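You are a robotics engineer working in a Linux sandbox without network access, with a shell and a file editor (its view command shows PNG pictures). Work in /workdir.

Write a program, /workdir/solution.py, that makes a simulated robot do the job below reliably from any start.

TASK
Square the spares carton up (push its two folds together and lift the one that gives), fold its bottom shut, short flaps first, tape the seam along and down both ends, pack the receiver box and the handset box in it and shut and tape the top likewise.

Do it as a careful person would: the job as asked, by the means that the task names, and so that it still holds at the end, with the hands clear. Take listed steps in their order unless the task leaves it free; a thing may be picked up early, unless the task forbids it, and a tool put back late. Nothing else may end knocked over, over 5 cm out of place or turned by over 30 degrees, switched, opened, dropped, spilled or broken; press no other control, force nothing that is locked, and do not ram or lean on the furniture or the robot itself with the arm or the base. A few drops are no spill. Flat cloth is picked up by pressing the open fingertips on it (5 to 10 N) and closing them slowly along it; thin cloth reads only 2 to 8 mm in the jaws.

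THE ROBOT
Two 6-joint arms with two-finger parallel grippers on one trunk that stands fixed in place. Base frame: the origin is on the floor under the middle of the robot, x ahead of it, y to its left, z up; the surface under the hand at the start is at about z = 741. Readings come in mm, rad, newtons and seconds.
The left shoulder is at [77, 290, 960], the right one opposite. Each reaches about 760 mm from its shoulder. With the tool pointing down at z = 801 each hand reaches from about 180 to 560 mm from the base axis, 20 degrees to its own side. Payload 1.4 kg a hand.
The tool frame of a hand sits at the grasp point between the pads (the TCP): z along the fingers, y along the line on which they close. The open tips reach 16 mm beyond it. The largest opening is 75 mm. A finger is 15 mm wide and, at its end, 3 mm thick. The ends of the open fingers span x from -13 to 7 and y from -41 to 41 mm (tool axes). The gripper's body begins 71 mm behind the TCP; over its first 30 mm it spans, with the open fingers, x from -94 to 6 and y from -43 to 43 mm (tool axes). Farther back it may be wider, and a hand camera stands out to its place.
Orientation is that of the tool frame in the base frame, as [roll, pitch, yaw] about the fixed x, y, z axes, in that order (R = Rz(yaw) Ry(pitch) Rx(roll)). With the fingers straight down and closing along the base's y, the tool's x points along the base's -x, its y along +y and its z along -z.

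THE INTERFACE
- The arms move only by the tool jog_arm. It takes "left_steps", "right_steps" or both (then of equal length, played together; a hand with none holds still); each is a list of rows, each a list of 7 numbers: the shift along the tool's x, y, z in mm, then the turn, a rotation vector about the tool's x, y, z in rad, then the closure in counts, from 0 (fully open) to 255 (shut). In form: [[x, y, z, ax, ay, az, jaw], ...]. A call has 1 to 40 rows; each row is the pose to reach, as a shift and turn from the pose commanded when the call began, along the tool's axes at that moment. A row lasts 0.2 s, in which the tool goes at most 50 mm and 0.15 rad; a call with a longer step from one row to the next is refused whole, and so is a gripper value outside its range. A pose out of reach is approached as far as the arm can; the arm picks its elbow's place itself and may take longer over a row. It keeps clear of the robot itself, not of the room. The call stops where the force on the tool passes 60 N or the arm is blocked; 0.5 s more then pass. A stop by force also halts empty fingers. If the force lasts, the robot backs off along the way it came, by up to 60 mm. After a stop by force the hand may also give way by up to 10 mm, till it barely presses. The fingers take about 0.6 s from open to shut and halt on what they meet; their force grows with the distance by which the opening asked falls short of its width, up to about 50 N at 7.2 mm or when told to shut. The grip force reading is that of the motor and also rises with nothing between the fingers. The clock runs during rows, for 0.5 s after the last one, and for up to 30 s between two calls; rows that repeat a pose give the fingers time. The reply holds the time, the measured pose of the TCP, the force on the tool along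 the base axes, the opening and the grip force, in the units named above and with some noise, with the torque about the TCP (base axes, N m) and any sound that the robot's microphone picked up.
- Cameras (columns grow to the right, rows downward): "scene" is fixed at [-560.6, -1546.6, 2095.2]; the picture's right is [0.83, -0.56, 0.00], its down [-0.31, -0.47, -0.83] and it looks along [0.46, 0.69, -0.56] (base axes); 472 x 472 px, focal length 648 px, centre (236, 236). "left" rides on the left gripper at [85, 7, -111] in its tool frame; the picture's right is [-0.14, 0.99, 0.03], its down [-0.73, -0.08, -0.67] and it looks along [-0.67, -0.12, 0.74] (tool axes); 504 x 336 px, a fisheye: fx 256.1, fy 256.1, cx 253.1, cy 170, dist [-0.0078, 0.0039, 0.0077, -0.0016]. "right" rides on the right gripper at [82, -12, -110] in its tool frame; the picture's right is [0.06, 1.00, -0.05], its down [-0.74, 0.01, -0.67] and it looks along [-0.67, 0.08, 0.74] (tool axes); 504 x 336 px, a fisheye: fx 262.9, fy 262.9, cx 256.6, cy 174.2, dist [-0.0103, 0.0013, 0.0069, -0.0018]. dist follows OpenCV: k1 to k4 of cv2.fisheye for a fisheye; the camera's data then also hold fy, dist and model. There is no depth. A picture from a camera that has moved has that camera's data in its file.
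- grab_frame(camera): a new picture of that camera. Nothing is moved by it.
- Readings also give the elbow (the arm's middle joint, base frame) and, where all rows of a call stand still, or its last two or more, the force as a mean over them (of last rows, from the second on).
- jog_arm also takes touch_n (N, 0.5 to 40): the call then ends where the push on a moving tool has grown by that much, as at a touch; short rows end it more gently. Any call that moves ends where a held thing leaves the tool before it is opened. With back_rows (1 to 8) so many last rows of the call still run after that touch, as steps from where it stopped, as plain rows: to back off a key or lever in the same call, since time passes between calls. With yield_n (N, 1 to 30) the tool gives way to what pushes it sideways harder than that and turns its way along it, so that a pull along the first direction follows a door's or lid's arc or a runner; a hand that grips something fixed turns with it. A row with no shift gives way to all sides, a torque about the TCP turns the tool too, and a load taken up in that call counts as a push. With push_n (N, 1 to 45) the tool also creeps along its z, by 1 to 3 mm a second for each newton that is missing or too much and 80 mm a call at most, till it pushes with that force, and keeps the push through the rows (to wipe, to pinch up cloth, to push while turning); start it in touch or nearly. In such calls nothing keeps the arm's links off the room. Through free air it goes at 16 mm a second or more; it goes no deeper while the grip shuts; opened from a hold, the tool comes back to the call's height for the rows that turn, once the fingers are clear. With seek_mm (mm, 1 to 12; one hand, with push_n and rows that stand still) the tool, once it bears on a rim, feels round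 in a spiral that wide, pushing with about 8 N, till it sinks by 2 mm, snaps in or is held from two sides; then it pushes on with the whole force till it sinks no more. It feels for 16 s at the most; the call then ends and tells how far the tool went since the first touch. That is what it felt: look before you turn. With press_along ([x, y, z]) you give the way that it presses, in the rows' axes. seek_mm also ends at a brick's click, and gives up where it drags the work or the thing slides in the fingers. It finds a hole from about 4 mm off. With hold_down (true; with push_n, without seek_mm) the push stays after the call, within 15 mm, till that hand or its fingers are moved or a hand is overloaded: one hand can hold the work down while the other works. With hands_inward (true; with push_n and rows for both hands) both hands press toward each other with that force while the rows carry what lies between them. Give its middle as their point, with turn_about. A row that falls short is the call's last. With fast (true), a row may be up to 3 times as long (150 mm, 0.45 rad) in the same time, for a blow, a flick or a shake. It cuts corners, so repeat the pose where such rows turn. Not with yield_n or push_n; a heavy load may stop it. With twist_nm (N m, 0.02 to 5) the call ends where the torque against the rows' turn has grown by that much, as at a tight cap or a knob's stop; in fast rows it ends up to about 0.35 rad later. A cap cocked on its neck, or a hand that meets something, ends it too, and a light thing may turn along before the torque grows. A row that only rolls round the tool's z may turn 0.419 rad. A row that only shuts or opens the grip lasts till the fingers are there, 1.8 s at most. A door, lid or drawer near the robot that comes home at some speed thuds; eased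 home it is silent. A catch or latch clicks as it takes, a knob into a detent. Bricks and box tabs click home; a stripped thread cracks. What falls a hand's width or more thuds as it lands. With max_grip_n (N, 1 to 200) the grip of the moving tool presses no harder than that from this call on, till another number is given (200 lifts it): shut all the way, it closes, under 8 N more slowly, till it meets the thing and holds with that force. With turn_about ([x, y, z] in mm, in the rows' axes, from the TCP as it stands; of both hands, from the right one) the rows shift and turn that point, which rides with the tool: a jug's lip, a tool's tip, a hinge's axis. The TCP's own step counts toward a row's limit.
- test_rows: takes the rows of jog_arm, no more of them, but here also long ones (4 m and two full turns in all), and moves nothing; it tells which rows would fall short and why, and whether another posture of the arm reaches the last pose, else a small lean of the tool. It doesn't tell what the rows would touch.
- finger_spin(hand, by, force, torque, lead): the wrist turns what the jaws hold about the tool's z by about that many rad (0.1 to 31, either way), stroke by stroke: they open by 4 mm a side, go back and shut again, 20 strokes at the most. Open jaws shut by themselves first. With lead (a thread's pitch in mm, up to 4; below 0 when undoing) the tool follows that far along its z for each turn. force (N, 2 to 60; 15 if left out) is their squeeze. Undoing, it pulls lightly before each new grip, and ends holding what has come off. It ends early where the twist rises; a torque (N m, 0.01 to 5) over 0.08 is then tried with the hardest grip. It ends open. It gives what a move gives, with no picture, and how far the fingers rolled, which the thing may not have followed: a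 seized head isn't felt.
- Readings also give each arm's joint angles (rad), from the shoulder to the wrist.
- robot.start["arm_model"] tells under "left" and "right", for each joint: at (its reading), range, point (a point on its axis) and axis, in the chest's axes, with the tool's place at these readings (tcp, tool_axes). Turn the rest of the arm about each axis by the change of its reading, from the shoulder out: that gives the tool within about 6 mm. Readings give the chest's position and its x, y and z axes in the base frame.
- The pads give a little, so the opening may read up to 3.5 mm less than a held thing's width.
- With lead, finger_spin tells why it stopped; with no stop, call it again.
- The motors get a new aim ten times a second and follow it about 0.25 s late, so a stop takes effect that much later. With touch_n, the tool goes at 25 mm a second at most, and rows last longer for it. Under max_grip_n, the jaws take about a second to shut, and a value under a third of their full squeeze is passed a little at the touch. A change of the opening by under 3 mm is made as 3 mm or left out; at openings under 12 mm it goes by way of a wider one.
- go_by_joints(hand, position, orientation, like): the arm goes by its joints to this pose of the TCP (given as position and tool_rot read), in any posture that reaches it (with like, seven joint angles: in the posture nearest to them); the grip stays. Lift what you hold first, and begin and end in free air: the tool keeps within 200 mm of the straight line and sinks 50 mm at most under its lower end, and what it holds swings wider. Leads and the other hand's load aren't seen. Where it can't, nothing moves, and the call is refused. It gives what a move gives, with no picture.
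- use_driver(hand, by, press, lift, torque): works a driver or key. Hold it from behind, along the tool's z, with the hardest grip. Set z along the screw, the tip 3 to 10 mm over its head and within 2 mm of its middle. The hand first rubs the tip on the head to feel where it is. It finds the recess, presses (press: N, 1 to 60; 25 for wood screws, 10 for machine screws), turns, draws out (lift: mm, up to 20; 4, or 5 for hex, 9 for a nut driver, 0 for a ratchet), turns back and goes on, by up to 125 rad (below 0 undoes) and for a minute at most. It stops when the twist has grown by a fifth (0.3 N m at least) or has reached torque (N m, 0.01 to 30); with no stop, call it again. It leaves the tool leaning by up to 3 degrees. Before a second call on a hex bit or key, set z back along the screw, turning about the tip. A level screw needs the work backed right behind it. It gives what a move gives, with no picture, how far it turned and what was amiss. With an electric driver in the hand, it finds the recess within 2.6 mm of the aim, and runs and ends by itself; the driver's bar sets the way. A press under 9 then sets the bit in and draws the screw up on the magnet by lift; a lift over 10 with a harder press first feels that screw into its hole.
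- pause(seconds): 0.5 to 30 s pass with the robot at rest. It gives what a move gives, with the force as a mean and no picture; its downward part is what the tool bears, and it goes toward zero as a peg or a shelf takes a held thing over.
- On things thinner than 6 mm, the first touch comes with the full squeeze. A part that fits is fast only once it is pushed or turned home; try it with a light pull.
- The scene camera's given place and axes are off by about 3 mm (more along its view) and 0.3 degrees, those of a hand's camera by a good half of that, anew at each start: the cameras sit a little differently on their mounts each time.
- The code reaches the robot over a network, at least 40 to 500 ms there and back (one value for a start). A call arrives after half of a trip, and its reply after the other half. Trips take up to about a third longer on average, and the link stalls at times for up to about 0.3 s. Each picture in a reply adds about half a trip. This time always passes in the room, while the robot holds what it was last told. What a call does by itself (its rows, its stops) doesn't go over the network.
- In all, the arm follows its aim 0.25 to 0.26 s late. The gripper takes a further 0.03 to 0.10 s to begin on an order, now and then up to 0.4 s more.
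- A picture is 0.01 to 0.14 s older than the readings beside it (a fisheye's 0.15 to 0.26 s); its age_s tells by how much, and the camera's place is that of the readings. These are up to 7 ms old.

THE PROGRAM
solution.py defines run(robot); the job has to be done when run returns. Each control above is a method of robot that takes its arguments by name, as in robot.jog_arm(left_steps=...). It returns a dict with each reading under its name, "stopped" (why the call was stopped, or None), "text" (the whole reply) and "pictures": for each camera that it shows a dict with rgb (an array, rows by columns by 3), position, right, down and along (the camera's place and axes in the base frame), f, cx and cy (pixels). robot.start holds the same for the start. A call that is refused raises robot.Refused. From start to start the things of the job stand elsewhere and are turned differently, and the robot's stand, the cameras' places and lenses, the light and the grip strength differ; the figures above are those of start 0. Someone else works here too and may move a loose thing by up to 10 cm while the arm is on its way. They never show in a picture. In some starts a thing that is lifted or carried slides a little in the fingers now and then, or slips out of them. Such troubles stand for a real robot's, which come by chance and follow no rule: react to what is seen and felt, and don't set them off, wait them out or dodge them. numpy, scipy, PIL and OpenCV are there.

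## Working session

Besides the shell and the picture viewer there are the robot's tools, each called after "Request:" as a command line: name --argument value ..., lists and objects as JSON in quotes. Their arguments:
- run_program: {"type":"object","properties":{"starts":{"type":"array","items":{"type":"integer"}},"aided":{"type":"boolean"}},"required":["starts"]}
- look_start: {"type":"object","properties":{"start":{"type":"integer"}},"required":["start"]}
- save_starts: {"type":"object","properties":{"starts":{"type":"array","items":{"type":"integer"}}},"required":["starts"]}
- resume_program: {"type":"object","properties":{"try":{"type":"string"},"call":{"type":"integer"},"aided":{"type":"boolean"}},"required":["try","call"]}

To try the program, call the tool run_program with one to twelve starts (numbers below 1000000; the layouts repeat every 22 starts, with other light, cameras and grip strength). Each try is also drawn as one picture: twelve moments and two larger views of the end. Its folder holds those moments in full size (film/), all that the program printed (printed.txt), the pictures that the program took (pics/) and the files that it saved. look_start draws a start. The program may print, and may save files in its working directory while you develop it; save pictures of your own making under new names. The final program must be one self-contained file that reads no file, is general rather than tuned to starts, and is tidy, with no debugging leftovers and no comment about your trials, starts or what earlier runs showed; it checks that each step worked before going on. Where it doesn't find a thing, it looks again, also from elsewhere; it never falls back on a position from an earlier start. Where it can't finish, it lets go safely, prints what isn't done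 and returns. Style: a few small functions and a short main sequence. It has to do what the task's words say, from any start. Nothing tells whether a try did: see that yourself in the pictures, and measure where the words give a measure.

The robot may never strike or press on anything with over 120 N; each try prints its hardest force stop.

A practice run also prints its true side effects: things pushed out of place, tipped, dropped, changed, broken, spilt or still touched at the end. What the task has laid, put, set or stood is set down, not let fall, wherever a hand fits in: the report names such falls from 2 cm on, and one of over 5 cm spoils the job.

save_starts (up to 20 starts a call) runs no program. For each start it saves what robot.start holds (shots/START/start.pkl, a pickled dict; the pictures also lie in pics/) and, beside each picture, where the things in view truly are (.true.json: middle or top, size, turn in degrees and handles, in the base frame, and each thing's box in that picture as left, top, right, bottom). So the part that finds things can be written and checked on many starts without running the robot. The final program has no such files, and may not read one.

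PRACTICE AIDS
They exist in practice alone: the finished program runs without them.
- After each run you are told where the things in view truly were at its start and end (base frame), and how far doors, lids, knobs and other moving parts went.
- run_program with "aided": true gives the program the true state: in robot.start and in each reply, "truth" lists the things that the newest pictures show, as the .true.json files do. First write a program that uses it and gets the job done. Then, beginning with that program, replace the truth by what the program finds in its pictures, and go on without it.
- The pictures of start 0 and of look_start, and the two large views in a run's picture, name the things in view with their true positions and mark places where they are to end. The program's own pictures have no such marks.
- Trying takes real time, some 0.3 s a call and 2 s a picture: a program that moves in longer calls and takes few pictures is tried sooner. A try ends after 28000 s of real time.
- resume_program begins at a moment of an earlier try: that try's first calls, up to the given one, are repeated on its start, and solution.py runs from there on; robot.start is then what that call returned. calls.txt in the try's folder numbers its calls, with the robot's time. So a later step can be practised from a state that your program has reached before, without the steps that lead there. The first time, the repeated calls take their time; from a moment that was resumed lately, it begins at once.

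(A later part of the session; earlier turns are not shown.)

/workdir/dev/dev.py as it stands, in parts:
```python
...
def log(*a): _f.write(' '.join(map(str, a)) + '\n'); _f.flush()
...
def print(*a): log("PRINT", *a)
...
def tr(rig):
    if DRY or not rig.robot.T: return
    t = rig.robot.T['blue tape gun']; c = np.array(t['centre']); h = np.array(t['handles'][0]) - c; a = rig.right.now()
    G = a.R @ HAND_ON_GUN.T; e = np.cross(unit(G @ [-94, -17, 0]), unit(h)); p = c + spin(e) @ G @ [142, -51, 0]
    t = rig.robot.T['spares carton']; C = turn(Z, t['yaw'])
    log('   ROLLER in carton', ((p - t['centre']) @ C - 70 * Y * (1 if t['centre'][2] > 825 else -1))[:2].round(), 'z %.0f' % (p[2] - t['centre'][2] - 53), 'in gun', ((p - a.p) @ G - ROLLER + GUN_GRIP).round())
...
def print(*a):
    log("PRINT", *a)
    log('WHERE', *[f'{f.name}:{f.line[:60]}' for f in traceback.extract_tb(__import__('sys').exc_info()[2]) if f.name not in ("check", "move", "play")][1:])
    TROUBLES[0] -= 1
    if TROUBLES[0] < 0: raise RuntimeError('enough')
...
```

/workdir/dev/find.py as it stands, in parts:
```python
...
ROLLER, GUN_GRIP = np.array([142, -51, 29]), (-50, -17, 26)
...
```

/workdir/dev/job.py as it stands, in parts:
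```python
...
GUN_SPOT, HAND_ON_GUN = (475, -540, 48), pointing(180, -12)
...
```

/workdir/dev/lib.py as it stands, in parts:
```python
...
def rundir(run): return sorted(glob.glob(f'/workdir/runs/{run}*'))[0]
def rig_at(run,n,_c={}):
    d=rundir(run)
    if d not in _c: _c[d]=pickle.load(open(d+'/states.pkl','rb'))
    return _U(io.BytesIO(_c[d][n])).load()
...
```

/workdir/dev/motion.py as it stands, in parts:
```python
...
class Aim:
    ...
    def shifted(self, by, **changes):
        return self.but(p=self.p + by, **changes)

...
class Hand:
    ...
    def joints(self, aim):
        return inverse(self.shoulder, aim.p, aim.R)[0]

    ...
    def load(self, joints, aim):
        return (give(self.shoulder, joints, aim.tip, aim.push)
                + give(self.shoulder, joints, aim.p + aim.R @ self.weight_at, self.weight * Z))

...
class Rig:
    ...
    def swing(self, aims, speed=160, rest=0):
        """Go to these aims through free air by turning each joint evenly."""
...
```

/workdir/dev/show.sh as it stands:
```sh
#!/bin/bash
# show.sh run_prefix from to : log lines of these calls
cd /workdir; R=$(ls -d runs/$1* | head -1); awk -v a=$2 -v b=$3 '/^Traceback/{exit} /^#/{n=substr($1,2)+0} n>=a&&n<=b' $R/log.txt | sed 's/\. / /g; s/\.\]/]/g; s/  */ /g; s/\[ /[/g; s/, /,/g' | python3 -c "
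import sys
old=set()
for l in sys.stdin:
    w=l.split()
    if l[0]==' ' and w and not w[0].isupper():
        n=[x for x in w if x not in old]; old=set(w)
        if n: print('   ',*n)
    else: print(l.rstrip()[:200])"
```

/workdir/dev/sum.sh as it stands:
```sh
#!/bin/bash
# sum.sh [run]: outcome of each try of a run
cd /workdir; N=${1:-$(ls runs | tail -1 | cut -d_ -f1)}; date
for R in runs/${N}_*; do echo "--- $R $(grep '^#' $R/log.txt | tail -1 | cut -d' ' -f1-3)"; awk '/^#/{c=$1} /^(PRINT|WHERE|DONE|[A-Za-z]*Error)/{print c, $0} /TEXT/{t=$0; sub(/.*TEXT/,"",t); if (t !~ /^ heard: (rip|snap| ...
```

Request:
run_program --starts '[119,109,113]' --aided true

```text
start 119: the program ran to its end; ended at 1182 s after 438 calls; force stops 0; side effects: none; picture: runs/100_start119/film.png
truly, at the start (base frame, mm): spares carton middle [450.0, -85.0, 744.0], turned -69.0 degrees; receiver box middle [386.0, 134.0, 759.0], turned -41.0 degrees; spares carton inside top [408.0, -101.0, 816.0], turned -69.0 degrees; handset box middle [598.0, 100.0, 756.0], turned 53.0 degrees; spares carton left bottom flap middle [362.0, -87.0, 750.0], turned to 0.0 degrees (shut 90.0, open 0.0); spares carton front bottom flap middle [369.0, -116.0, 744.0], turned to 0.0 degrees (shut 90.0, open 0.0); spares carton left wall middle [439.0, -57.0, 750.0], turned to 2.0 degrees (shut 90.0, open 0.0); spares carton back bottom flap middle [420.0, -247.0, 753.0], turned to 0.0 degrees (shut 90.0, open 0.0); spares carton back wall middle [501.0, -215.0, 753.0], turned to 178.0 degrees (shut 90.0, open 0.0); spares carton left top flap middle [515.0, -27.0, 750.0], turned to 0.0 degrees (shut 90.0, open 0.0); spares carton front top flap middle [530.0, -53.0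, 744.0], turned to 0.0 degrees (shut 90.0, open 0.0); spares carton back top flap middle [581.0, -184.0, 753.0], turned to 0.0 degrees (shut 90.0, open 0.0)
truly, at the end (base frame, mm): spares carton middle [512.0, -39.0, 795.0], turned -37.0 degrees; spares carton inside top [469.0, -96.0, 750.0], turned -37.0 degrees; blue tape gun middle [593.0, -472.0, 771.0], turned -16.0 degrees; spares carton back wall middle [431.0, -157.0, 795.0], turned to 92.6 degrees (shut 90.0, open 0.0); spares carton right wall middle [553.0, -159.0, 795.0], turned to 87.4 degrees (shut 90.0, open 0.0); spares carton right top flap middle [523.0, -139.0, 841.0], turned to 90.0 degrees (shut 90.0, open 0.0); spares carton back top flap middle [452.0, -128.0, 845.0], turned to 90.3 degrees (shut 90.0, open 0.0); spares carton front top flap middle [491.0, -67.0, 845.0], turned to 90.3 degrees (shut 90.0, open 0.0); spares carton left top flap middle [420.0, -56.0, 841.0], turned to 91.4 degrees (shut 90.0, open 0.0); spares carton left wall middle [390.0, -36.0, 795.0], turned to 87.4 degrees (shut 90.0, open 0.0)
truly, parts that move: spares carton left bottom flap turns from 90 (shut) to 0 (open) degrees: 0 at the start, 0 to 153.7 on the way, 89.7 at the end; spares carton front bottom flap turns from 90 (shut) to 0 (open) degrees: 0 at the start, -0.2 to 90.5 on the way, 90 at the end; spares carton left wall turns from 90 (shut) to 0 (open) degrees: 2 at the start, 2 to 135 on the way, 87.4 at the end; spares carton back bottom flap turns from 90 (shut) to 0 (open) degrees: 0 at the start, 0 to 90.5 on the way, 90 at the end; spares carton back wall turns from 90 (shut) to 0 (open) degrees: 178 at the start, 45 to 178 on the way, 92.6 at the end; spares carton left top flap turns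 from 90 (shut) to 0 (open) degrees: 0 at the start, -71.5 to 151.5 on the way, 91.4 at the end; spares carton front top flap turns from 90 (shut) to 0 (open) degrees: 0 at the start, -10.1 to 90.3 on the way, 90.3 at the end; spares carton back top flap turns from 90 (shut) to 0 (open) degrees: 0 at the start, -12 to 90.4 on the way, 90.3 at the end

start 109: the program ran to its end; ended at 689 s after 359 calls; force stops 1, the hardest at 60 N; side effects: none; picture: runs/100_start109/film.png
truly, at the start (base frame, mm): spares carton middle [469.0, -154.0, 746.0], turned -85.0 degrees; receiver box middle [401.0, 78.0, 762.0], turned -115.0 degrees; spares carton inside top [424.0, -158.0, 817.0], turned -85.0 degrees; handset box middle [555.0, 38.0, 759.0], turned 174.0 degrees; spares carton back bottom flap middle [395.0, -301.0, 754.0], turned to 0.0 degrees (shut 90.0, open 0.0); spares carton back wall middle [481.0, -294.0, 754.0], turned to 178.0 degrees (shut 90.0, open 0.0); spares carton front bottom flap middle [383.0, -162.0, 746.0], turned to 0.0 degrees (shut 90.0, open 0.0); spares carton left bottom flap middle [384.0, -132.0, 752.0], turned to 0.0 degrees (shut 90.0, open 0.0); spares carton left wall middle [466.0, -124.0, 752.0], turned to 2.0 degrees (shut 90.0, open 0.0); spares carton back top flap middle [567.0, -286.0, 754.0], turned to 0.0 degrees (shut 90.0, open 0.0); spares carton front top flap middle [555.0, -147.0, 746.0], turned to 0.0 degrees (shut 90.0, open 0.0); spares carton left top flap middle [548.0, -117.0, 752.0], turned to 0.0 degrees (shut 90.0, open 0.0); blue tape gun middle [459.0, -598.0, 773.0], turned 51.0 degrees
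truly, at the end (base frame, mm): spares carton middle [463.0, 58.0, 746.0], turned -90.0 degrees; receiver box middle [409.0, 346.0, 762.0], turned -178.0 degrees; handset box middle [403.0, 432.0, 759.0], turned -178.0 degrees
truly, parts that move: spares carton back bottom flap turns from 90 (shut) to 0 (open) degrees: 0 at the start, 0 to 0.1 on the way, 0.1 at the end; spares carton back wall turns from 90 (shut) to 0 (open) degrees: 178 at the start, 45 to 178 on the way, 90.2 at the end; spares carton front bottom flap turns from 90 (shut) to 0 (open) degrees: 0 at the start, -0.1 to 0.5 on the way, 0.3 at the end; spares carton left bottom flap turns from 90 (shut) to 0 (open) degrees: 0 at the start, 0 to 0.4 on the way, 0.4 at the end; spares carton left wall turns from 90 (shut) to 0 (open) degrees: 2 at the start, 2 to 135 on the way, 89.8 at the end; spares carton back top flap turns from 90 (shut) to 0 (open) degrees: 0 at the start, -0.9 to 0.5 on the way, -0.7 at the end; spares carton front top flap turns from 90 (shut) to 0 (open) degrees: 0 at the start, 0 to 0 on the way, -0 at the end; spares carton left top flap turns from 90 (shut) to 0 (open) degrees: 0 at the start, 0 to 2.9 on the way, 1 at the end

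start 113: the program ran to its end; ended at 1214 s after 564 calls; force stops 0; side effects: none; picture: runs/100_start113/film.png
truly, at the start (base frame, mm): spares carton middle [496.0, -247.0, 746.0], turned -101.0 degrees; receiver box middle [484.0, -4.0, 762.0], turned -72.0 degrees; spares carton inside top [452.0, -238.0, 818.0], turned -101.0 degrees; handset box middle [613.0, 5.0, 759.0], turned 144.0 degrees; spares carton back bottom flap middle [385.0, -368.0, 755.0], turned to 0.0 degrees (shut 90.0, open 0.0); spares carton front bottom flap middle [411.0, -231.0, 746.0], turned to 0.0 degrees (shut 90.0, open 0.0); spares carton right bottom flap middle [384.0, -398.0, 748.0], turned to -0.0 degrees (shut 90.0, open 0.0); spares carton left bottom flap middle [421.0, -202.0, 752.0], turned to 0.0 degrees (shut 90.0, open 0.0); spares carton back wall middle [470.0, -384.0, 755.0], turned to 178.0 degrees (shut 90.0, open 0.0); spares carton left wall middle [502.0, -217.0, 752.0], turned to 2.0 degrees (shut 90.0, open 0.0); spares carton back top flap middle [555.0, -400.0, 755.0], turned to 0.0 degrees (shut 90.0, open 0.0); spares carton left top flap middle [583.0, -233.0, 752.0], turned to 0.0 degrees (shut 90.0, open 0.0); spares carton front top flap middle [581.0, -263.0, 746.0], turned to 0.0 degrees (shut 90.0, open 0.0)
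truly, at the end (base frame, mm): spares carton middle [527.0, 9.0, 797.0], turned -88.0 degrees; receiver box middle [429.0, -11.0, 770.0], turned -89.0 degrees; spares carton inside top [456.0, 6.0, 752.0], turned -88.0 degrees; handset box middle [546.0, 146.0, 759.0], turned -180.0 degrees; spares carton right top flap middle [462.0, -120.0, 872.0], turned to -36.4 degrees (shut 90.0, open 0.0); blue tape gun middle [490.0, -549.0, 773.0], turned 50.0 degrees; spares carton right wall middle [460.0, -99.0, 797.0], turned to 87.2 degrees (shut 90.0, open 0.0); spares carton back top flap middle [384.0, -4.0, 883.0], turned to 0.0 degrees (shut 90.0, open 0.0); spares carton left top flap middle [449.0, 126.0, 871.0], turned to -38.2 degrees (shut 90.0, open 0.0)
truly, parts that move: spares carton back bottom flap turns from 90 (shut) to 0 (open) degrees: 0 at the start, -0.2 to 90.5 on the way, 90.4 at the end; spares carton front bottom flap turns from 90 (shut) to 0 (open) degrees: 0 at the start, -0.4 to 90.5 on the way, 90.4 at the end; spares carton right bottom flap turns from 90 (shut) to 0 (open) degrees: -0 at the start, -0 to 156.8 on the way, 90 at the end; spares carton left bottom flap turns from 90 (shut) to 0 (open) degrees: 0 at the start, 0 to 159.8 on the way, 90.1 at the end; spares carton back wall turns from 90 (shut) to 0 (open) degrees: 178 at the start, 45 to 178 on the way, 92.8 at the end; spares carton left wall turns from 90 (shut) to 0 (open) degrees: 2 at the start, 2 to 135 on the way, 87.2 at the end; spares carton back top flap turns from 90 (shut) to 0 (open) degrees: 0 at the start, -0.7 to 0.8 on the way, 0 at the end; spares carton left top flap turns from 90 (shut) to 0 (open) degrees: 0 at the start, -77.9 to 1.4 on the way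, -38.2 at the end
```

```bash
cd /workdir; dev/sum.sh 100 | grep -v "stops so far: [0-9]*, the hardest at [0-9]* N$" | cut -c1-200; cat runs/100_*/fault.txt; ps aux --sort=-rss | head -5
```

```text
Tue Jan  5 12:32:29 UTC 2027
--- runs/100_start109 #357 see_carton 688
#121 push_folds  stops so far: 1, the hardest at 60 N | stopped in row 10 (right hand): the force on the tool passed its limit at 60 N (the readings are from after the stop); the commanded pose is now
#123 PRINT Trouble: a move was stopped.
#123 WHERE square_up:push_folds(rig, angle()) push_folds:rig.move({right: fold(108, -65, 4, -2 * u - 10 * Z, -1)}, 40
#180 PRINT Trouble: the carton does not look as it should.
#180 WHERE square_up:if angle() < 25: angle:seen, = see_carton(rig, tube, [55], [53]) see_carton:raise Trouble("the carton does not look as it should")
#239 PRINT Trouble: the carton does not look as it should.
#239 WHERE square_up:if angle() < 25: angle:seen, = see_carton(rig, tube, [55], [53]) see_carton:raise Trouble("the carton does not look as it should")
#298 PRINT Trouble: the carton does not look as it should.
#298 WHERE square_up:if angle() < 25: angle:seen, = see_carton(rig, tube, [55], [53]) see_carton:raise Trouble("the carton does not look as it should")
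#357 PRINT Trouble: the carton does not look as it should.
#357 WHERE square_up:if angle() < 25: angle:seen, = see_carton(rig, tube, [55], [53]) see_carton:raise Trouble("the carton does not look as it should")
--- runs/100_start113 #564 carry 1214
#328 PRINT Trouble: the handset box is not in the fingers.
#328 WHERE pack:lay_in(rig, box, 2 * before - 1) lay_in:take(rig, left, box, grip) take:check(-10 < hand.width() - thing.across < 22, f"the {thing.n
#387 PRINT Trouble: the handset box is out of reach.
#387 WHERE pack:lay_in(rig, box, 2 * before - 1) lay_in:park(rig, box, BESIDE_WORK) park:carry(rig, hand, box, nearer(hand, box.spot, 80), drag=True) carry:take(rig, hand, thing, lambda: aims()[0]) ta
#446 PRINT Trouble: the handset box is out of reach.
#446 WHERE pack:lay_in(rig, box, 2 * before - 1) lay_in:park(rig, box, BESIDE_WORK) park:carry(rig, hand, box, nearer(hand, box.spot, 80), drag=True) carry:take(rig, hand, thing, lambda: aims()[0]) ta
#505 PRINT Trouble: the handset box is out of reach.
#505 WHERE pack:lay_in(rig, box, 2 * before - 1) lay_in:park(rig, box, BESIDE_WORK) park:carry(rig, hand, box, nearer(hand, box.spot, 80), drag=True) carry:take(rig, hand, thing, lambda: aims()[0]) ta
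#564 PRINT Trouble: the handset box is out of reach.
#564 WHERE pack:lay_in(rig, box, 2 * before - 1) lay_in:park(rig, box, BESIDE_WORK) park:carry(rig, hand, box, nearer(hand, box.spot, 80), drag=True) carry:take(rig, hand, thing, lambda: aims()[0]) ta
--- runs/100_start119 #436 release 1181
#436 DONE 385 MB
USER       PID %CPU %MEM    VSZ   RSS TTY      STAT START   TIME COMMAND
root         1  0.5  0.3  67080 14508 ?        S<Ll Jan04   4:32 /process_api --firecracker-init --addr 0.0.0.0:2024 --max-ws-buffer-size 32768 --block-local-connections --log-vsock-port 5002 --control-vsock-port 5001 --listen-vsock-port 2024 --tcp-readiness-only --auth-required
agent    22912  0.0  0.1   7112  4224 ?        R    12:32   0:00 ps aux --sort=-rss
agent      452  0.0  0.0   6240  3728 ?        Ss   Jan04   0:01 bash /dev/fd/3
```

```bash
cd /workdir; dev/show.sh 100_start109 104 128; dev/show.sh 100_start109 174 181
```

```text
#106 see_carton 250 L [451 207 1284] e [2 0 0] w0 R [455 -174 1276] e [1 -1 -1] w0
 SEEN carton [449.7 -66.2] -94.3 err [-21.3 80.8] -8.5 clarity 0.97
 SIZES [2.1]
#109 push_folds 256 L [464 120 802] e [0 0 -1] w0 R [434 -273 802] e [1 0 -1] w70
    spa[457,0,746]y-93t0 rec[409,346,762]y-178t0 han[403,432,759]y-178t0 blu[494,-542,773]y48t0
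#110 push_folds 257 L [464 120 742] e [0 2 5] w0 f [1 -3 -4] R [434 -273 740] e [0 -1 3] w70 f [0 0 -3]
#111 gives 258 R [436 -253 750] e [-4 -2 -3] w70
#112 gives 260 R [437 -238 752] e [-4 -1 -4] w70
#113 gives 261 R [439 -215 754] e [2 -5 -1] w70
    spa[458,17,746]y-92t0
#114 gives 262 L [464 120 743] e [0 2 4] w0 f [1 -2 -3] R [438 -220 752] e [3 -1 -1] w70
#115 gives 264 L [464 120 743] e [0 2 4] w0 f [0 -9 -8] R [438 -220 752] e [3 2 0] w71 f [0 7 0]
#116 gives 266 L [464 120 743] e [0 1 5] w0 f [0 -18 -16] R [438 -218 767] e [2 3 0] w71 f [1 18 0]
    lW=8
#117 gives 268 L [464 120 743] e [0 1 5] w0 f [0 -18 -16] R [439 -214 782] e [2 3 3] w71 f [1 18 -1]
    lW=16
#118 gives 269 L [464 120 743] e [0 1 5] w0 f [0 -13 -12] R [440 -201 807] e [3 1 8] w71 f [1 13 -3]
    lW=29
#119 gives 271 L [464 120 743] e [0 2 4] w0 f [0 -9 -8] R [442 -170 841] e [4 3 14] w70 f [0 8 -6]
    lW=51
#120 push_folds 275 L [464 120 743] e [0 2 4] w0 f [0 -5 -6] R [452 -37 867] e [4 15 9] w70
    lW=116 spa[458,16,748]y-92t1
#121 push_folds 278 R [457 25 881] e [2 13 -1] w70 f [-1 -1 -8] TEXT stops so far: 1,the hardest at 60 N | stopped in row 10 (right hand): the force on the tool passed its limit at 60 N (the readings 
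    lW=134 spa[453,-31,746]y-92t0
#122 anchor 279 TEXT stops so far: 1,the hardest at 60 N
#123 anchor 280 TEXT stops so far: 1,the hardest at 60 N
PRINT Trouble: a move was stopped.
WHERE square_up:push_folds(rig,angle()) push_folds:rig.move({right: fold(108,-65,4,-2 * u - 10 * Z,-1)},40
    rW=134
#125 let_go 281 L [462 124 749] e [0 -5 7] w20 TEXT stops so far: 1,the hardest at 60 N
    lT=3 lW=135 rW=135
#126 let_go 285 L [464 147 1012] e [6 13 -17] w20 f [0 -2 2] TEXT stops so far: 1,the hardest at 60 N
    lW=104 rW=104
#127 let_go 287 R [466 54 917] e [1 0 4] w70 TEXT stops so far: 1,the hardest at 60 N
    lW=103 rW=103
#128 let_go 289 R [464 39 1012] e [-1 -1 2] w70 TEXT stops so far: 1,the hardest at 60 N
#174 look_round 367 L [312 383 994] e [0 0 0] w0 R [314 -349 987] e [-4 1 0] w0 TEXT stops so far: 1,the hardest at 60 N
    spa[463,58,746]y-90t0 rec[409,346,762]y-178t0 han[403,432,759]y-178t0 blu[494,-542,773]y48t0
 SEEN tape gun [476.4 -542.5] 47.7 err [-17.6 -0.5] -0.3 clarity 0.96
 SEEN handset box [417.5 439.2] -0.1 err [14.5 7.2] -2.1 clarity 0.98
 SIZES [133.4 52.3 36.1]
 SEEN receiver box [420.6 353.2] 0.6 err [11.6 7.2] -1.4 clarity 0.98
 SIZES [112.7 55.6 40.7]
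#177 see_carton 378 L [451 207 1284] e [2 2 -3] w0 R [455 -174 1276] e [4 1 -4] w0 TEXT stops so far: 1,the hardest at 60 N
 SEEN carton [449.7 -66.2] -94.3 err [-13.3 -123.7] -4.3 clarity 0.97
#180 see_carton 382 L [397 267 1327] e [-1 0 -2] w0 R [401 -234 1319] e [0 -1 -1] w0 f [3 1 2] TEXT stops so far: 1,the hardest at 60 N
    spa[463,58,746]y-90t0
 SEEN carton [449.7 -66.2] -94.3 err [-13.3 -123.7] -4.3 clarity 0.97
PRINT Trouble: the carton does not look as it should.
WHERE square_up:if angle() < 25: angle:seen,= see_carton(rig,tube,[55],[53]) see_carton:raise Trouble("the carton does not look as it should")
```

```bash
cd /workdir; dev/show.sh 100_start113 320 333; dev/show.sh 100_start113 378 388; grep -n "SEEN.*box\|SIZES" runs/100_start113/log.txt | head -12
```

```text
#320 put 802 L [510 230 764] e [2 -1 2] w50
    lT=-38 lW=87 rT=-36 rW=87 spa[527,9,797]y-88t90 rec[429,-11,770]y-89t0 han[491,224,761]y-178t1 blu[490,-549,773]y50t0
#321 release 804 L [510 230 766] e [-1 1 -2] w75
    han[491,225,759]y-178t0
#322 release 807 L [402 230 857] e [0 0 -1] w75
 SEEN handset box [503.8 229.9] 0.4 err [12.8 4.9] -1.6 clarity 0.93
#324 take 811 L [444 229 908] e [-1 2 0] w75
 SEEN handset box [499.4 228.9] -0.0 err [8.4 3.9] -2.0 clarity 0.94
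#326 take 812 L [484 229 885] e [-2 1 0] w75
#327 take 815 L [499 229 772] e [0 -1 0] w75
    han[546,146,759]y-180t0
#328 take 821 L [499 229 772] e [2 -1 0] w0
PRINT Trouble: the handset box is not in the fingers.
WHERE pack:lay_in(rig,box,2 * before - 1) lay_in:take(rig,left,box,grip) take:check(-10 < hand.width() - thing.across < 22,f"the {thing.n
#330 let_go 822 L [501 228 771] e [4 -1 0] w20
#331 let_go 826 L [496 228 1012] e [-2 -1 3] w20
#332 let_go 827 R [298 -353 1050] e [0 -2 0] w20
#333 let_go 828 R [288 -350 1078] e [-2 -1 0] w20
#379 look_round 900 L [289 382 992] e [0 1 1] w0 R [290 -349 986] e [-3 0 -2] w0
    lT=-38 lW=87 rT=-36 rW=87 spa[527,9,797]y-88t90 rec[429,-11,770]y-89t0 han[546,146,759]y-180t0 blu[490,-549,773]y50t0
 SEEN tape gun [472.5 -546.7] 49.4 err [-17.5 2.3] -0.6 clarity 0.98
 SEEN handset box [499.4 228.9] -0.0 err [-46.6 82.9] -0.0 clarity 0.17
 SEEN handset box [880 -180] 60.0 err [334 -326] 60.0 clarity 0.62
#382 see_carton 913 L [431 207 1281] e [1 -1 3] w0 R [429 -174 1276] e [1 -1 0] w0
 SEEN carton [459 7] -88.5 err [3.5 4 ] -1.0 clarity 0.97
#387 carry 919 R [299 -351 1050] e [0 -1 1] w0
    rW=87 blu[490,-549,773]y50t0
PRINT Trouble: the handset box is out of reach.
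WHERE pack:lay_in(rig,box,2 * before - 1) lay_in:park(rig,box,BESIDE_WORK) park:carry(rig,hand,box,nearer(hand,box.spot,80),drag=True) carry:take(rig,hand,thing,lambda: aims()[0]) take:rig.swing({hand
27:   SEEN box [614.    2.4] 141.5 clarity 0.98
28:   SIZES [137.9  53.3  29.8]
29:   SEEN box [485.5  -0.6] 106.0 clarity 0.96
30:   SIZES [116.3  54.1  36.9]
31:   SEEN box [613.9   2.6] 142.1 clarity 0.98
32:   SIZES [138.4  53.6  29.7]
33:   SEEN box [485.4  -0.6] 106.1 clarity 0.97
34:   SIZES [115.9  53.9  37. ]
37:   SEEN receiver box [484.4   0.4] 105.8 err [0.4 4.4] -2.2 clarity 0.94
52:   SEEN receiver box [513.1 333.3] 1.2 err [10.1  4.3] -1.8 clarity 0.94
55:   SEEN handset box [613.6   5.7] 142.9 err [0.6 0.7] -1.1 clarity 0.88
69:   SEEN handset box [683.3 312.9] 2.7 err [16.3 -1.1] -0.3 clarity 0.77
```

```bash
cd /workdir; cat > dev/t39.py <<'E'
import pickle,glob,re,numpy as np
for d in sorted(glob.glob('/workdir/runs/098_*')+glob.glob('/workdir/runs/100_*')+glob.glob('/workdir/runs/097_*')):
    L=open(d+'/log.txt').read().split('\n'); N=[int(l.split()[0][1:]) for l in L if re.match(r'#\d+ push_folds',l)]
    if len(N)<5: continue
    rec={n:r for n,_,r,_ in pickle.load(open(d+'/rec.pkl','rb'))}
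    o=[d[-12:]]
    for n in N[2:5]:
        r=rec[n]; T={t['name']:t for t in r['truth']}; w=T.get('spares carton left wall') or T.get('spares carton right wall') or {}
        o+=['|',w.get('now'),T.get('spares carton',{}).get('centre',[0,0])[1],np.int32(r['right_contact_force'])]
    print(*o,np.int32(np.degrees(rec[N[3]]['right_joint angles'])))
rec={n:r for n,_,r,_ in pickle.load(open('/workdir/runs/100_start109/rec.pkl','rb'))}
for n in (120,121): print(rec[n]['text'])
E
python3 dev/t39.py; ls runs/100_start109/pics | grep scene | head
```

```text
097_start100 | 114.3 0 [ 1 -1  3] | 116.0 0 [-1  1 14] | 135.0 0 [-3  1  8] [28 51  0 54 59 69 35]
097_start107 | 115.3 0 [-3 -3  0] | 135.0 0 [ 3  3 10] | 135.0 0 [ 3  0 14] [32 50  0 58 57 72 34]
/097_start88 | 115.6 38.0 [-4 -3  0] | 135.0 -14.0 [2 4 9] | 135.0 -14.0 [ 0 -2 14] [30 53  0 52 60 72 31]
/097_start89 | 115.5 0 [ 0 -2  1] | 117.4 0 [-2  1 12] | 135.0 0 [-4 -4 13] [31 54  0 44 66 72 35]
/097_start90 | 114.8 0 [-4 -4  0] | 135.0 0 [ 2  3 10] | 135.0 0 [-5 -6 14] [32 52  0 57 56 73 42]
/097_start91 | 116.5 27.0 [-5 -4  0] | 135.0 -23.0 [ 2  3 11] | 135.0 -23.0 [-5 -6 14] [29 50  0 59 59 71 32]
/097_start92 | 115.3 0 [-5 -5  0] | 135.0 0 [ 3  4 11] | 135.0 0 [-4 -6 14] [29 50  0 60 57 71 34]
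/097_start94 | 117.0 0 [-7 -5  0] | 135.0 0 [ 2  3 10] | 135.0 0 [-3 -5 13] [31 43  0 73 46 68 36]
/097_start96 | 115.8 31.0 [-6 -4  1] | 135.0 -17.0 [1 2 9] | 135.0 -17.0 [-2 -5 11] [30 51  0 58 58 72 31]
/097_start97 | 114.9 0 [1 0 2] | 135.0 0 [ 5  4 11] | 135.0 0 [-3 -5 13] [29 53  0 53 60 70 29]
098_start101 | 114.7 0 [-1 -3  1] | 135.0 0 [0 1 8] | 135.0 0 [-4 -6 12] [31 59  0 40 68 74 24]
098_start102 | 116.4 36.0 [ 0 -2  1] | 135.0 -14.0 [-4  0  7] | 135.0 -14.0 [-3 -5 14] [28 57  0 48 66 72 36]
098_start103 | 115.8 0 [-4 -4  0] | 135.0 0 [ 4  3 11] | 135.0 0 [ 0 -3 15] [30 52  0 57 58 74 35]
098_start104 | 115.1 0 [-5 -4  0] | 135.0 0 [4 4 8] | 135.0 0 [ 0 -3 14] [30 52  0 54 60 71 32]
098_start105 | 115.1 0 [-6 -4  0] | 135.0 0 [ 0  2 10] | 135.0 0 [-4 -5 13] [29 48  0 62 54 70 33]
098_start106 | 115.5 0 [-4 -4  1] | 135.0 0 [ 3  5 11] | 135.0 0 [-4 -5 14] [29 48  0 63 52 71 33]
/098_start25 | 115.4 19.0 [-5 -4  0] | 116.8 19.0 [ 2  2 17] | 135.0 19.0 [-4  0 10] [28 48  0 56 61 68 29]
/098_start89 | 117.4 0 [-8 -7 -1] | 135.0 0 [-6 -2  6] | 135.0 0 [ 0 -4 17] [31 57  0 43 68 75 34]
/098_start93 | 116.7 0 [-6 -6  0] | 135.0 0 [0 0 3] | 135.0 0 [-5 -8  8] [30 48  0 67 50 75 33]
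/098_start95 | 115.4 25.0 [-4 -5  0] | 135.0 -23.0 [ 2  2 10] | 135.0 -23.0 [ 3 -2 16] [29 49  0 61 57 72 33]
/098_start98 | 115.5 28.0 [-5 -4  0] | 135.0 -24.0 [-1  0  8] | 135.0 -25.0 [-5 -6 15] [29 46  0 67 51 70 31]
/098_start99 | 115.6 0 [-5 -5  0] | 135.0 0 [ 2  2 10] | 135.0 0 [-2 -6 15] [31 50  0 59 56 71 34]
100_start113 | 116.6 29.0 [1 0 1] | 135.0 -24.0 [ 1  2 10] | 135.0 -14.0 [-2 -5 13] [29 50  0 58 60 72 33]
100_start119 | 114.9 0 [-3 -2  0] | 116.5 0 [ 1  2 15] | 135.0 0 [-3 -1 10] [29 50  0 53 60 67 29]
time: 275.2
left_position: [460.7, 125.7, 753.7]
left_tool_rot: [-2.286, 0.014, 3.086]
left_contact_force: [0.2, 5.1, 6.5]
left_moment: [0.01, 0.09, -0.03]
left_grip_width: 0.0
left_finger_force: 0.1
left_joint angles: [0.113, 1.045, 0.0, 1.428, 0.586, 0.717, 0.087]
left_elbow: [307.0, 272.1, 1092.0]
right_position: [452.0, 10.5, 919.1]
right_tool_rot: [2.606, 0.112, 3.108]
right_contact_force: [-4.4, -3.4, 0.6]
right_moment: [-0.08, -0.03, 0.02]
right_grip_width: 69.9
right_finger_force: 0.1
right_joint angles: [0.494, 0.723, 0.0, 1.178, 0.86, 1.168, 0.576]
right_elbow: [230.9, -208.1, 1158.0]
left joints allow a turn about the tool's z of: [2.094, -1.92]
right joints allow a turn about the tool's z of: [1.396, -2.618]
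chest position: [-0.2, 0.1, 959.9]
chest axes: [[1.0, 0.0, 0.0001], [0.0, 1.0, -0.0001], [-0.0001, 0.0001, 1.0]]
time: 278.1
left_position: [459.4, 127.0, 755.7]
left_tool_rot: [-2.283, -0.008, 3.1]
left_contact_force: [-0.9, 0.7, 0.1]
left_moment: [-0.05, 0.08, 0.03]
left_grip_width: 0.0
left_finger_force: 0.0
left_joint angles: [0.108, 1.045, 0.0, 1.428, 0.602, 0.714, 0.101]
left_elbow: [307.1, 273.0, 1093.0]
right_position: [452.5, 3.1, 889.8]
right_tool_rot: [2.649, 0.094, 3.096]
right_contact_force: [0.6, -0.3, 1.8]
right_moment: [-0.01, 0.02, 0.01]
right_grip_width: 69.9
right_finger_force: 0.0
right_joint angles: [0.49, 0.757, 0.0, 1.223, 0.82, 1.197, 0.576]
right_elbow: [238.2, -204.9, 1151.9]
right joints allow a turn about the tool's z of: [1.396, -2.618]
chest position: [-0.1, -0.0, 959.9]
chest axes: [[1.0, 0.0, 0.0], [0.0, 1.0, 0.0], [0.0, 0.0, 1.0]]
stops so far: 1, the hardest at 60 N
stopped in row 10 (right hand): the force on the tool passed its limit at 60 N (the readings are from after the stop); the commanded pose is now the measured one
000_scene.json
000_scene.png
151_scene.json
151_scene.png
215_scene.json
215_scene.png
278_scene.json
278_scene.png
340_scene.json
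340_scene.png
```

```bash
cd /workdir; cat > dev/t40.py <<'E'
exec(open('/workdir/dev/lib.py').read())
for run,n in (('098_start93',438),('098_start103',404)):
    rig=rig_at(run,n); h=rig.right; T={}
    for k,_,r,_ in pickle.load(open(rundir(run)+'/rec.pkl','rb')): T.update({t['name']:t for t in r.get('truth',[])})
    print(run,T.get('carton leaflet'))
    out=[]; rig.play=lambda tr:out.extend(tr[h]); rig.swing({h:h.taken_at.shifted(70*Z,width=0)})
    for i,a in enumerate(out):
        G=a.R@HAND_ON_GUN.T; print(i+1,a.p.round(),'nose',(a.p+G@(ROLLER-GUN_GRIP)).round(),'tail',(a.p+G@[-104,0,0]).round(),'up',G[2].round(1),h.joints(a).round())
E
python3 dev/t40.py; dev/sum.sh 097 | grep -A3 start89 | cut -c1-200; grep -h "left the tool" runs/0[6-9]*/log.txt runs/1*/log.txt -H | sed 's/ e \[.*TEXT//; s/: the held.*//; s/  */ /g' | cut -c6-150
```

```text
098_start93 {'name': 'carton leaflet', 'centre': [946.0, -251.0, 871.0], 'size': [420.0, 193.0, 265.0], 'yaw': -93.0, 'tilt': 0, 'foot_top_z': [738.0, 1003.0]}
1 [ 639. -227. 1075.] nose [ 577. -186.  895.] tail [ 658. -240. 1177.] up [-1.  -0.2  0. ] [ -7.  33. -19.  11.  57.  -8.]
2 [ 639. -241. 1066.] nose [ 566. -190.  892.] tail [ 664. -258. 1165.] up [-1.  -0.3  0.1] [ -8.  33. -18.  11.  56.  -5.]
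3 [ 639. -255. 1057.] nose [ 557. -195.  890.] tail [ 671. -276. 1153.] up [-0.9 -0.4  0.1] [ -9.  33. -18.  13.  54.  -2.]
4 [ 639. -269. 1048.] nose [ 549. -199.  889.] tail [ 676. -295. 1141.] up [-0.9 -0.4  0.1] [-11.  34. -18.  14.  53.   1.]
5 [ 639. -283. 1038.] nose [ 541. -203.  889.] tail [ 681. -314. 1128.] up [-0.9 -0.5  0.2] [-12.  35. -19.  16.  51.   4.]
6 [ 638. -297. 1029.] nose [ 536. -207.  890.] tail [ 686. -333. 1115.] up [-0.8 -0.5  0.2] [-13.  36. -20.  19.  50.   7.]
7 [ 638. -311. 1020.] nose [ 531. -211.  892.] tail [ 689. -352. 1101.] up [-0.8 -0.6  0.2] [-15.  37. -21.  21.  49.   9.]
8 [ 638. -325. 1011.] nose [ 528. -215.  894.] tail [ 692. -372. 1086.] up [-0.7 -0.6  0.3] [-16.  39. -23.  24.  47.  12.]
9 [ 634. -338. 1003.] nose [ 525. -216.  896.] tail [ 690. -391. 1073.] up [-0.7 -0.7  0.3] [-17.  39. -22.  25.  46.  15.]
10 [ 630. -351.  994.] nose [ 523. -219.  899.] tail [ 686. -410. 1059.] up [-0.6 -0.7  0.4] [-19.  39. -22.  26.  44.  18.]
11 [ 626. -364.  986.] nose [ 523. -222.  902.] tail [ 682. -429. 1046.] up [-0.6 -0.7  0.4] [-20.  40. -22.  27.  43.  22.]
12 [ 622. -377.  978.] nose [ 524. -225.  905.] tail [ 677. -448. 1032.] up [-0.5 -0.7  0.5] [-21.  40. -22.  29.  41.  25.]
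13 [ 618. -391.  970.] nose [ 527. -230.  908.] tail [ 671. -466. 1018.] up [-0.5 -0.7  0.5] [-22.  41. -22.  31.  40.  28.]
14 [ 614. -404.  962.] nose [ 530. -235.  911.] tail [ 664. -485. 1004.] up [-0.4 -0.7  0.6] [-24.  42. -23.  33.  38.  30.]
15 [ 610. -417.  954.] nose [ 535. -241.  914.] tail [ 657. -502.  989.] up [-0.3 -0.7  0.6] [-25.  44. -25.  36.  37.  33.]
16 [ 606. -430.  945.] nose [ 541. -248.  916.] tail [ 649. -520.  976.] up [-0.3 -0.7  0.6] [-26.  45. -27.  38.  35.  36.]
17 [ 598. -443.  937.] nose [ 547. -256.  917.] tail [ 635. -537.  961.] up [-0.2 -0.7  0.7] [-28.  45. -26.  40.  34.  40.]
18 [ 589. -457.  928.] nose [ 554. -265.  917.] tail [ 619. -554.  947.] up [-0.2 -0.7  0.7] [-29.  45. -25.  41.  32.  43.]
19 [ 580. -470.  920.] nose [ 562. -276.  917.] tail [ 603. -571.  934.] up [-0.1 -0.6  0.8] [-31.  46. -25.  43.  30.  46.]
20 [ 572. -484.  911.] nose [ 570. -289.  916.] tail [ 587. -586.  921.] up [-0.1 -0.6  0.8] [-32.  47. -25.  45.  29.  50.]
21 [ 563. -497.  902.] nose [ 578. -303.  913.] tail [ 570. -601.  908.] up [-0.1 -0.5  0.8] [-34.  48. -26.  47.  27.  53.]
22 [ 555. -510.  894.] nose [ 587. -319.  910.] tail [ 553. -614.  896.] up [-0.  -0.5  0.9] [-35.  50. -28.  50.  25.  57.]
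23 [ 546. -524.  885.] nose [ 596. -336.  905.] tail [ 535. -627.  884.] up [ 0.  -0.4  0.9] [-37.  51. -30.  52.  24.  60.]
24 [ 534. -535.  878.] nose [ 601. -353.  898.] tail [ 514. -637.  875.] up [ 0.  -0.4  0.9] [-38.  51. -29.  54.  22.  63.]
25 [ 521. -545.  870.] nose [ 605. -370.  890.] tail [ 492. -645.  866.] up [ 0.  -0.3  0.9] [-40.  52. -28.  55.  20.  67.]
26 [ 509. -556.  862.] nose [ 608. -390.  881.] tail [ 471. -653.  858.] up [ 0.  -0.2  1. ] [-41.  52. -28.  57.  18.  70.]
27 [ 496. -567.  854.] nose [ 611. -410.  871.] tail [ 450. -660.  850.] up [ 0.  -0.2  1. ] [-43.  53. -29.  59.  17.  74.]
28 [ 484. -578.  847.] nose [ 612. -432.  860.] tail [ 429. -666.  843.] up [ 0.  -0.1  1. ] [-44.  54. -30.  61.  15.  77.]
29 [ 471. -589.  839.] nose [ 612. -455.  847.] tail [ 409. -672.  837.] up [ 0.  -0.1  1. ] [-46.  56. -31.  64.  14.  81.]
30 [ 458. -599.  831.] nose [ 611. -478.  834.] tail [ 389. -677.  831.] up [-0. -0.  1.] [-47.  57. -33.  66.  12.  84.]
098_start103 {'name': 'carton leaflet', 'centre': [850.0, -100.0, 868.0], 'size': [420.0, 193.0, 265.0], 'yaw': -75.0, 'tilt': 0, 'foot_top_z': [735.0, 1001.0]}
1 [ 455. -599. 1066.] nose [ 620. -495. 1083.] tail [ 378. -668. 1065.] up [ 0.  -0.3  0.9] [-46.  35. -43.  77.  12.  93.]
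2 [ 459. -602. 1045.] nose [ 622. -497. 1060.] tail [ 381. -672. 1044.] up [ 0.  -0.3  1. ] [-46.  37. -42.  76.  12.  92.]
3 [ 462. -605. 1024.] nose [ 625. -499. 1037.] tail [ 385. -676. 1023.] up [ 0.  -0.3  1. ] [-46.  39. -41.  75.  12.  92.]
4 [ 463. -606. 1002.] nose [ 625. -498. 1013.] tail [ 387. -677. 1002.] up [ 0.  -0.3  1. ] [-46.  41. -39.  74.  12.  91.]
5 [ 464. -607.  980.] nose [ 625. -498.  990.] tail [ 389. -679.  980.] up [-0.  -0.2  1. ] [-46.  43. -38.  73.  12.  91.]
6 [ 465. -609.  958.] nose [ 626. -498.  967.] tail [ 391. -681.  959.] up [-0.  -0.2  1. ] [-46.  45. -38.  72.  12.  90.]
7 [ 464. -607.  937.] nose [ 624. -495.  944.] tail [ 390. -681.  937.] up [-0.  -0.2  1. ] [-46.  47. -36.  70.  12.  89.]
8 [ 463. -606.  915.] nose [ 621. -493.  921.] tail [ 390. -680.  915.] up [-0.  -0.1  1. ] [-46.  49. -35.  69.  12.  89.]
9 [ 462. -605.  893.] nose [ 619. -490.  898.] tail [ 390. -680.  893.] up [-0.  -0.1  1. ] [-46.  51. -34.  68.  12.  88.]
10 [ 459. -602.  871.] nose [ 615. -486.  876.] tail [ 387. -678.  872.] up [-0.  -0.1  1. ] [-46.  53. -32.  67.  12.  88.]
11 [ 455. -599.  850.] nose [ 611. -481.  854.] tail [ 385. -675.  850.] up [-0. -0.  1.] [-46.  55. -31.  65.  12.  87.]
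12 [ 452. -595.  829.] nose [ 606. -476.  832.] tail [ 382. -672.  829.] up [ 0. -0.  1.] [-46.  57. -31.  64.  12.  86.]
--- runs/097_start89 #808 take 1851
#89 carry  stopped in row 4 (right hand): the held thing left the tool; the commanded pose is now the measured one
#91 PRINT Trouble: a move was stopped.
#91 WHERE move_gun:carry(rig, right, gun, within_reach(right, gun, spot)) carry:rig.move({hand: hand.aim.shifted(70 * Z)})
078_start14/log.txt:#55 take 116 L [641. 100. 832.] stopped in row 4 (left hand)
079_start14/log.txt:#267 take 656 R [ 488. -600. 827.] stopped in row 4 (right hand)
079_start6/log.txt:#55 take 114 L [626. 142. 833.] stopped in row 4 (left hand)
082_start13/log.txt:#70 put 161 L [570. 320. 843.] stopped in row 13 (left hand)
082_start6/log.txt:#127 carry 240 L [591. 37. 833.] stopped in row 3 (left hand)
082_start6/log.txt:#192 carry 353 L [572. 52. 833.] stopped in row 3 (left hand)
084_start16/log.txt:#477 put 1209 R [ 505. -614. 770.] heard: thud | stopped in row 4 (right hand)
089_start21/log.txt:#456 tape 904 R [ 424. -527. 958.] stopped in row 7 (right hand)
089_start6/log.txt:#81 carry 171 L [466. -27. 833.] stopped in row 4 (left hand)
089_start6/log.txt:#579 carry 1391 R [ 478. -572. 829.] stopped in row 4 (right hand)
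090_start49/log.txt:#57 carry 142 L [665. 89. 836.] stopped in row 4 (left hand)
090_start49/log.txt:#381 tape 960 R [ 398. -532. 952.] stopped in row 7 (right hand)
090_start49/log.txt:#763 carry 2026 R [ 459. -591. 832.] stopped in row 4 (right hand)
090_start55/log.txt:#389 tape 1010 R [ 391. -540. 954.] stopped in row 7 (right hand)
091_start21/log.txt:#227 put 605 R [ 457. -588. 1060.] heard: thud | stopped in row 26 (right hand)
091_start74/log.txt:#387 carry 938 L [587. 353. 834.] stopped in row 4 (left hand)
094_start21/log.txt:#321 lay_in 841 L [424. 444. 982.] stopped in row 6 (left hand)
094_start71/log.txt:#57 carry 140 L [666. 88. 834.] stopped in row 4 (left hand)
094_start71/log.txt:#123 carry 278 L [651. 96. 834.] stopped in row 4 (left hand)
094_start71/log.txt:#189 carry 415 L [638. 102. 834.] stopped in row 4 (left hand)
094_start71/log.txt:#255 carry 554 L [627. 107. 834.] stopped in row 4 (left hand)
095_start71/log.txt:#57 carry 140 L [666. 89. 835.] stopped in row 4 (left hand)
095_start87/log.txt:#292 lay_in 760 L [419. 355. 982.] stopped in row 7 (left hand)
097_start89/log.txt:#89 carry 203 R [ 581. -443. 843.] stopped in row 4 (right hand)
097_start89/log.txt:#583 put 1491 R [ 461. -597. 843.] heard: thud | stopped in row 22 (right hand)
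097_start93/log.txt:#57 carry 118 L [665. 90. 835.] stopped in row 4 (left hand)
097_start93/log.txt:#124 carry 232 L [666. 90. 835.] stopped in row 4 (left hand)
097_start93/log.txt:#255 carry 469 R [645. 68. 835.] stopped in row 4 (right hand)
097_start93/log.txt:#317 carry 572 L [640. 69. 835.] stopped in row 4 (left hand)
097_start94/log.txt:#57 carry 129 L [624. 136. 835.] stopped in row 4 (left hand)
097_start94/log.txt:#414 lay_in 1049 L [498. 350. 975.] stopped in row 6 (left hand)
098_start103/log.txt:#406 put 1104 R [ 452. -595. 757.] stopped in row 1 (right hand)
098_start89/log.txt:#69 carry 148 L [655. 113. 840.] stopped in row 4 (left hand)
098_start93/log.txt:#439 put 1155 R [ 458. -599. 831.] heard: thud | stopped in row 21 (right hand)
```

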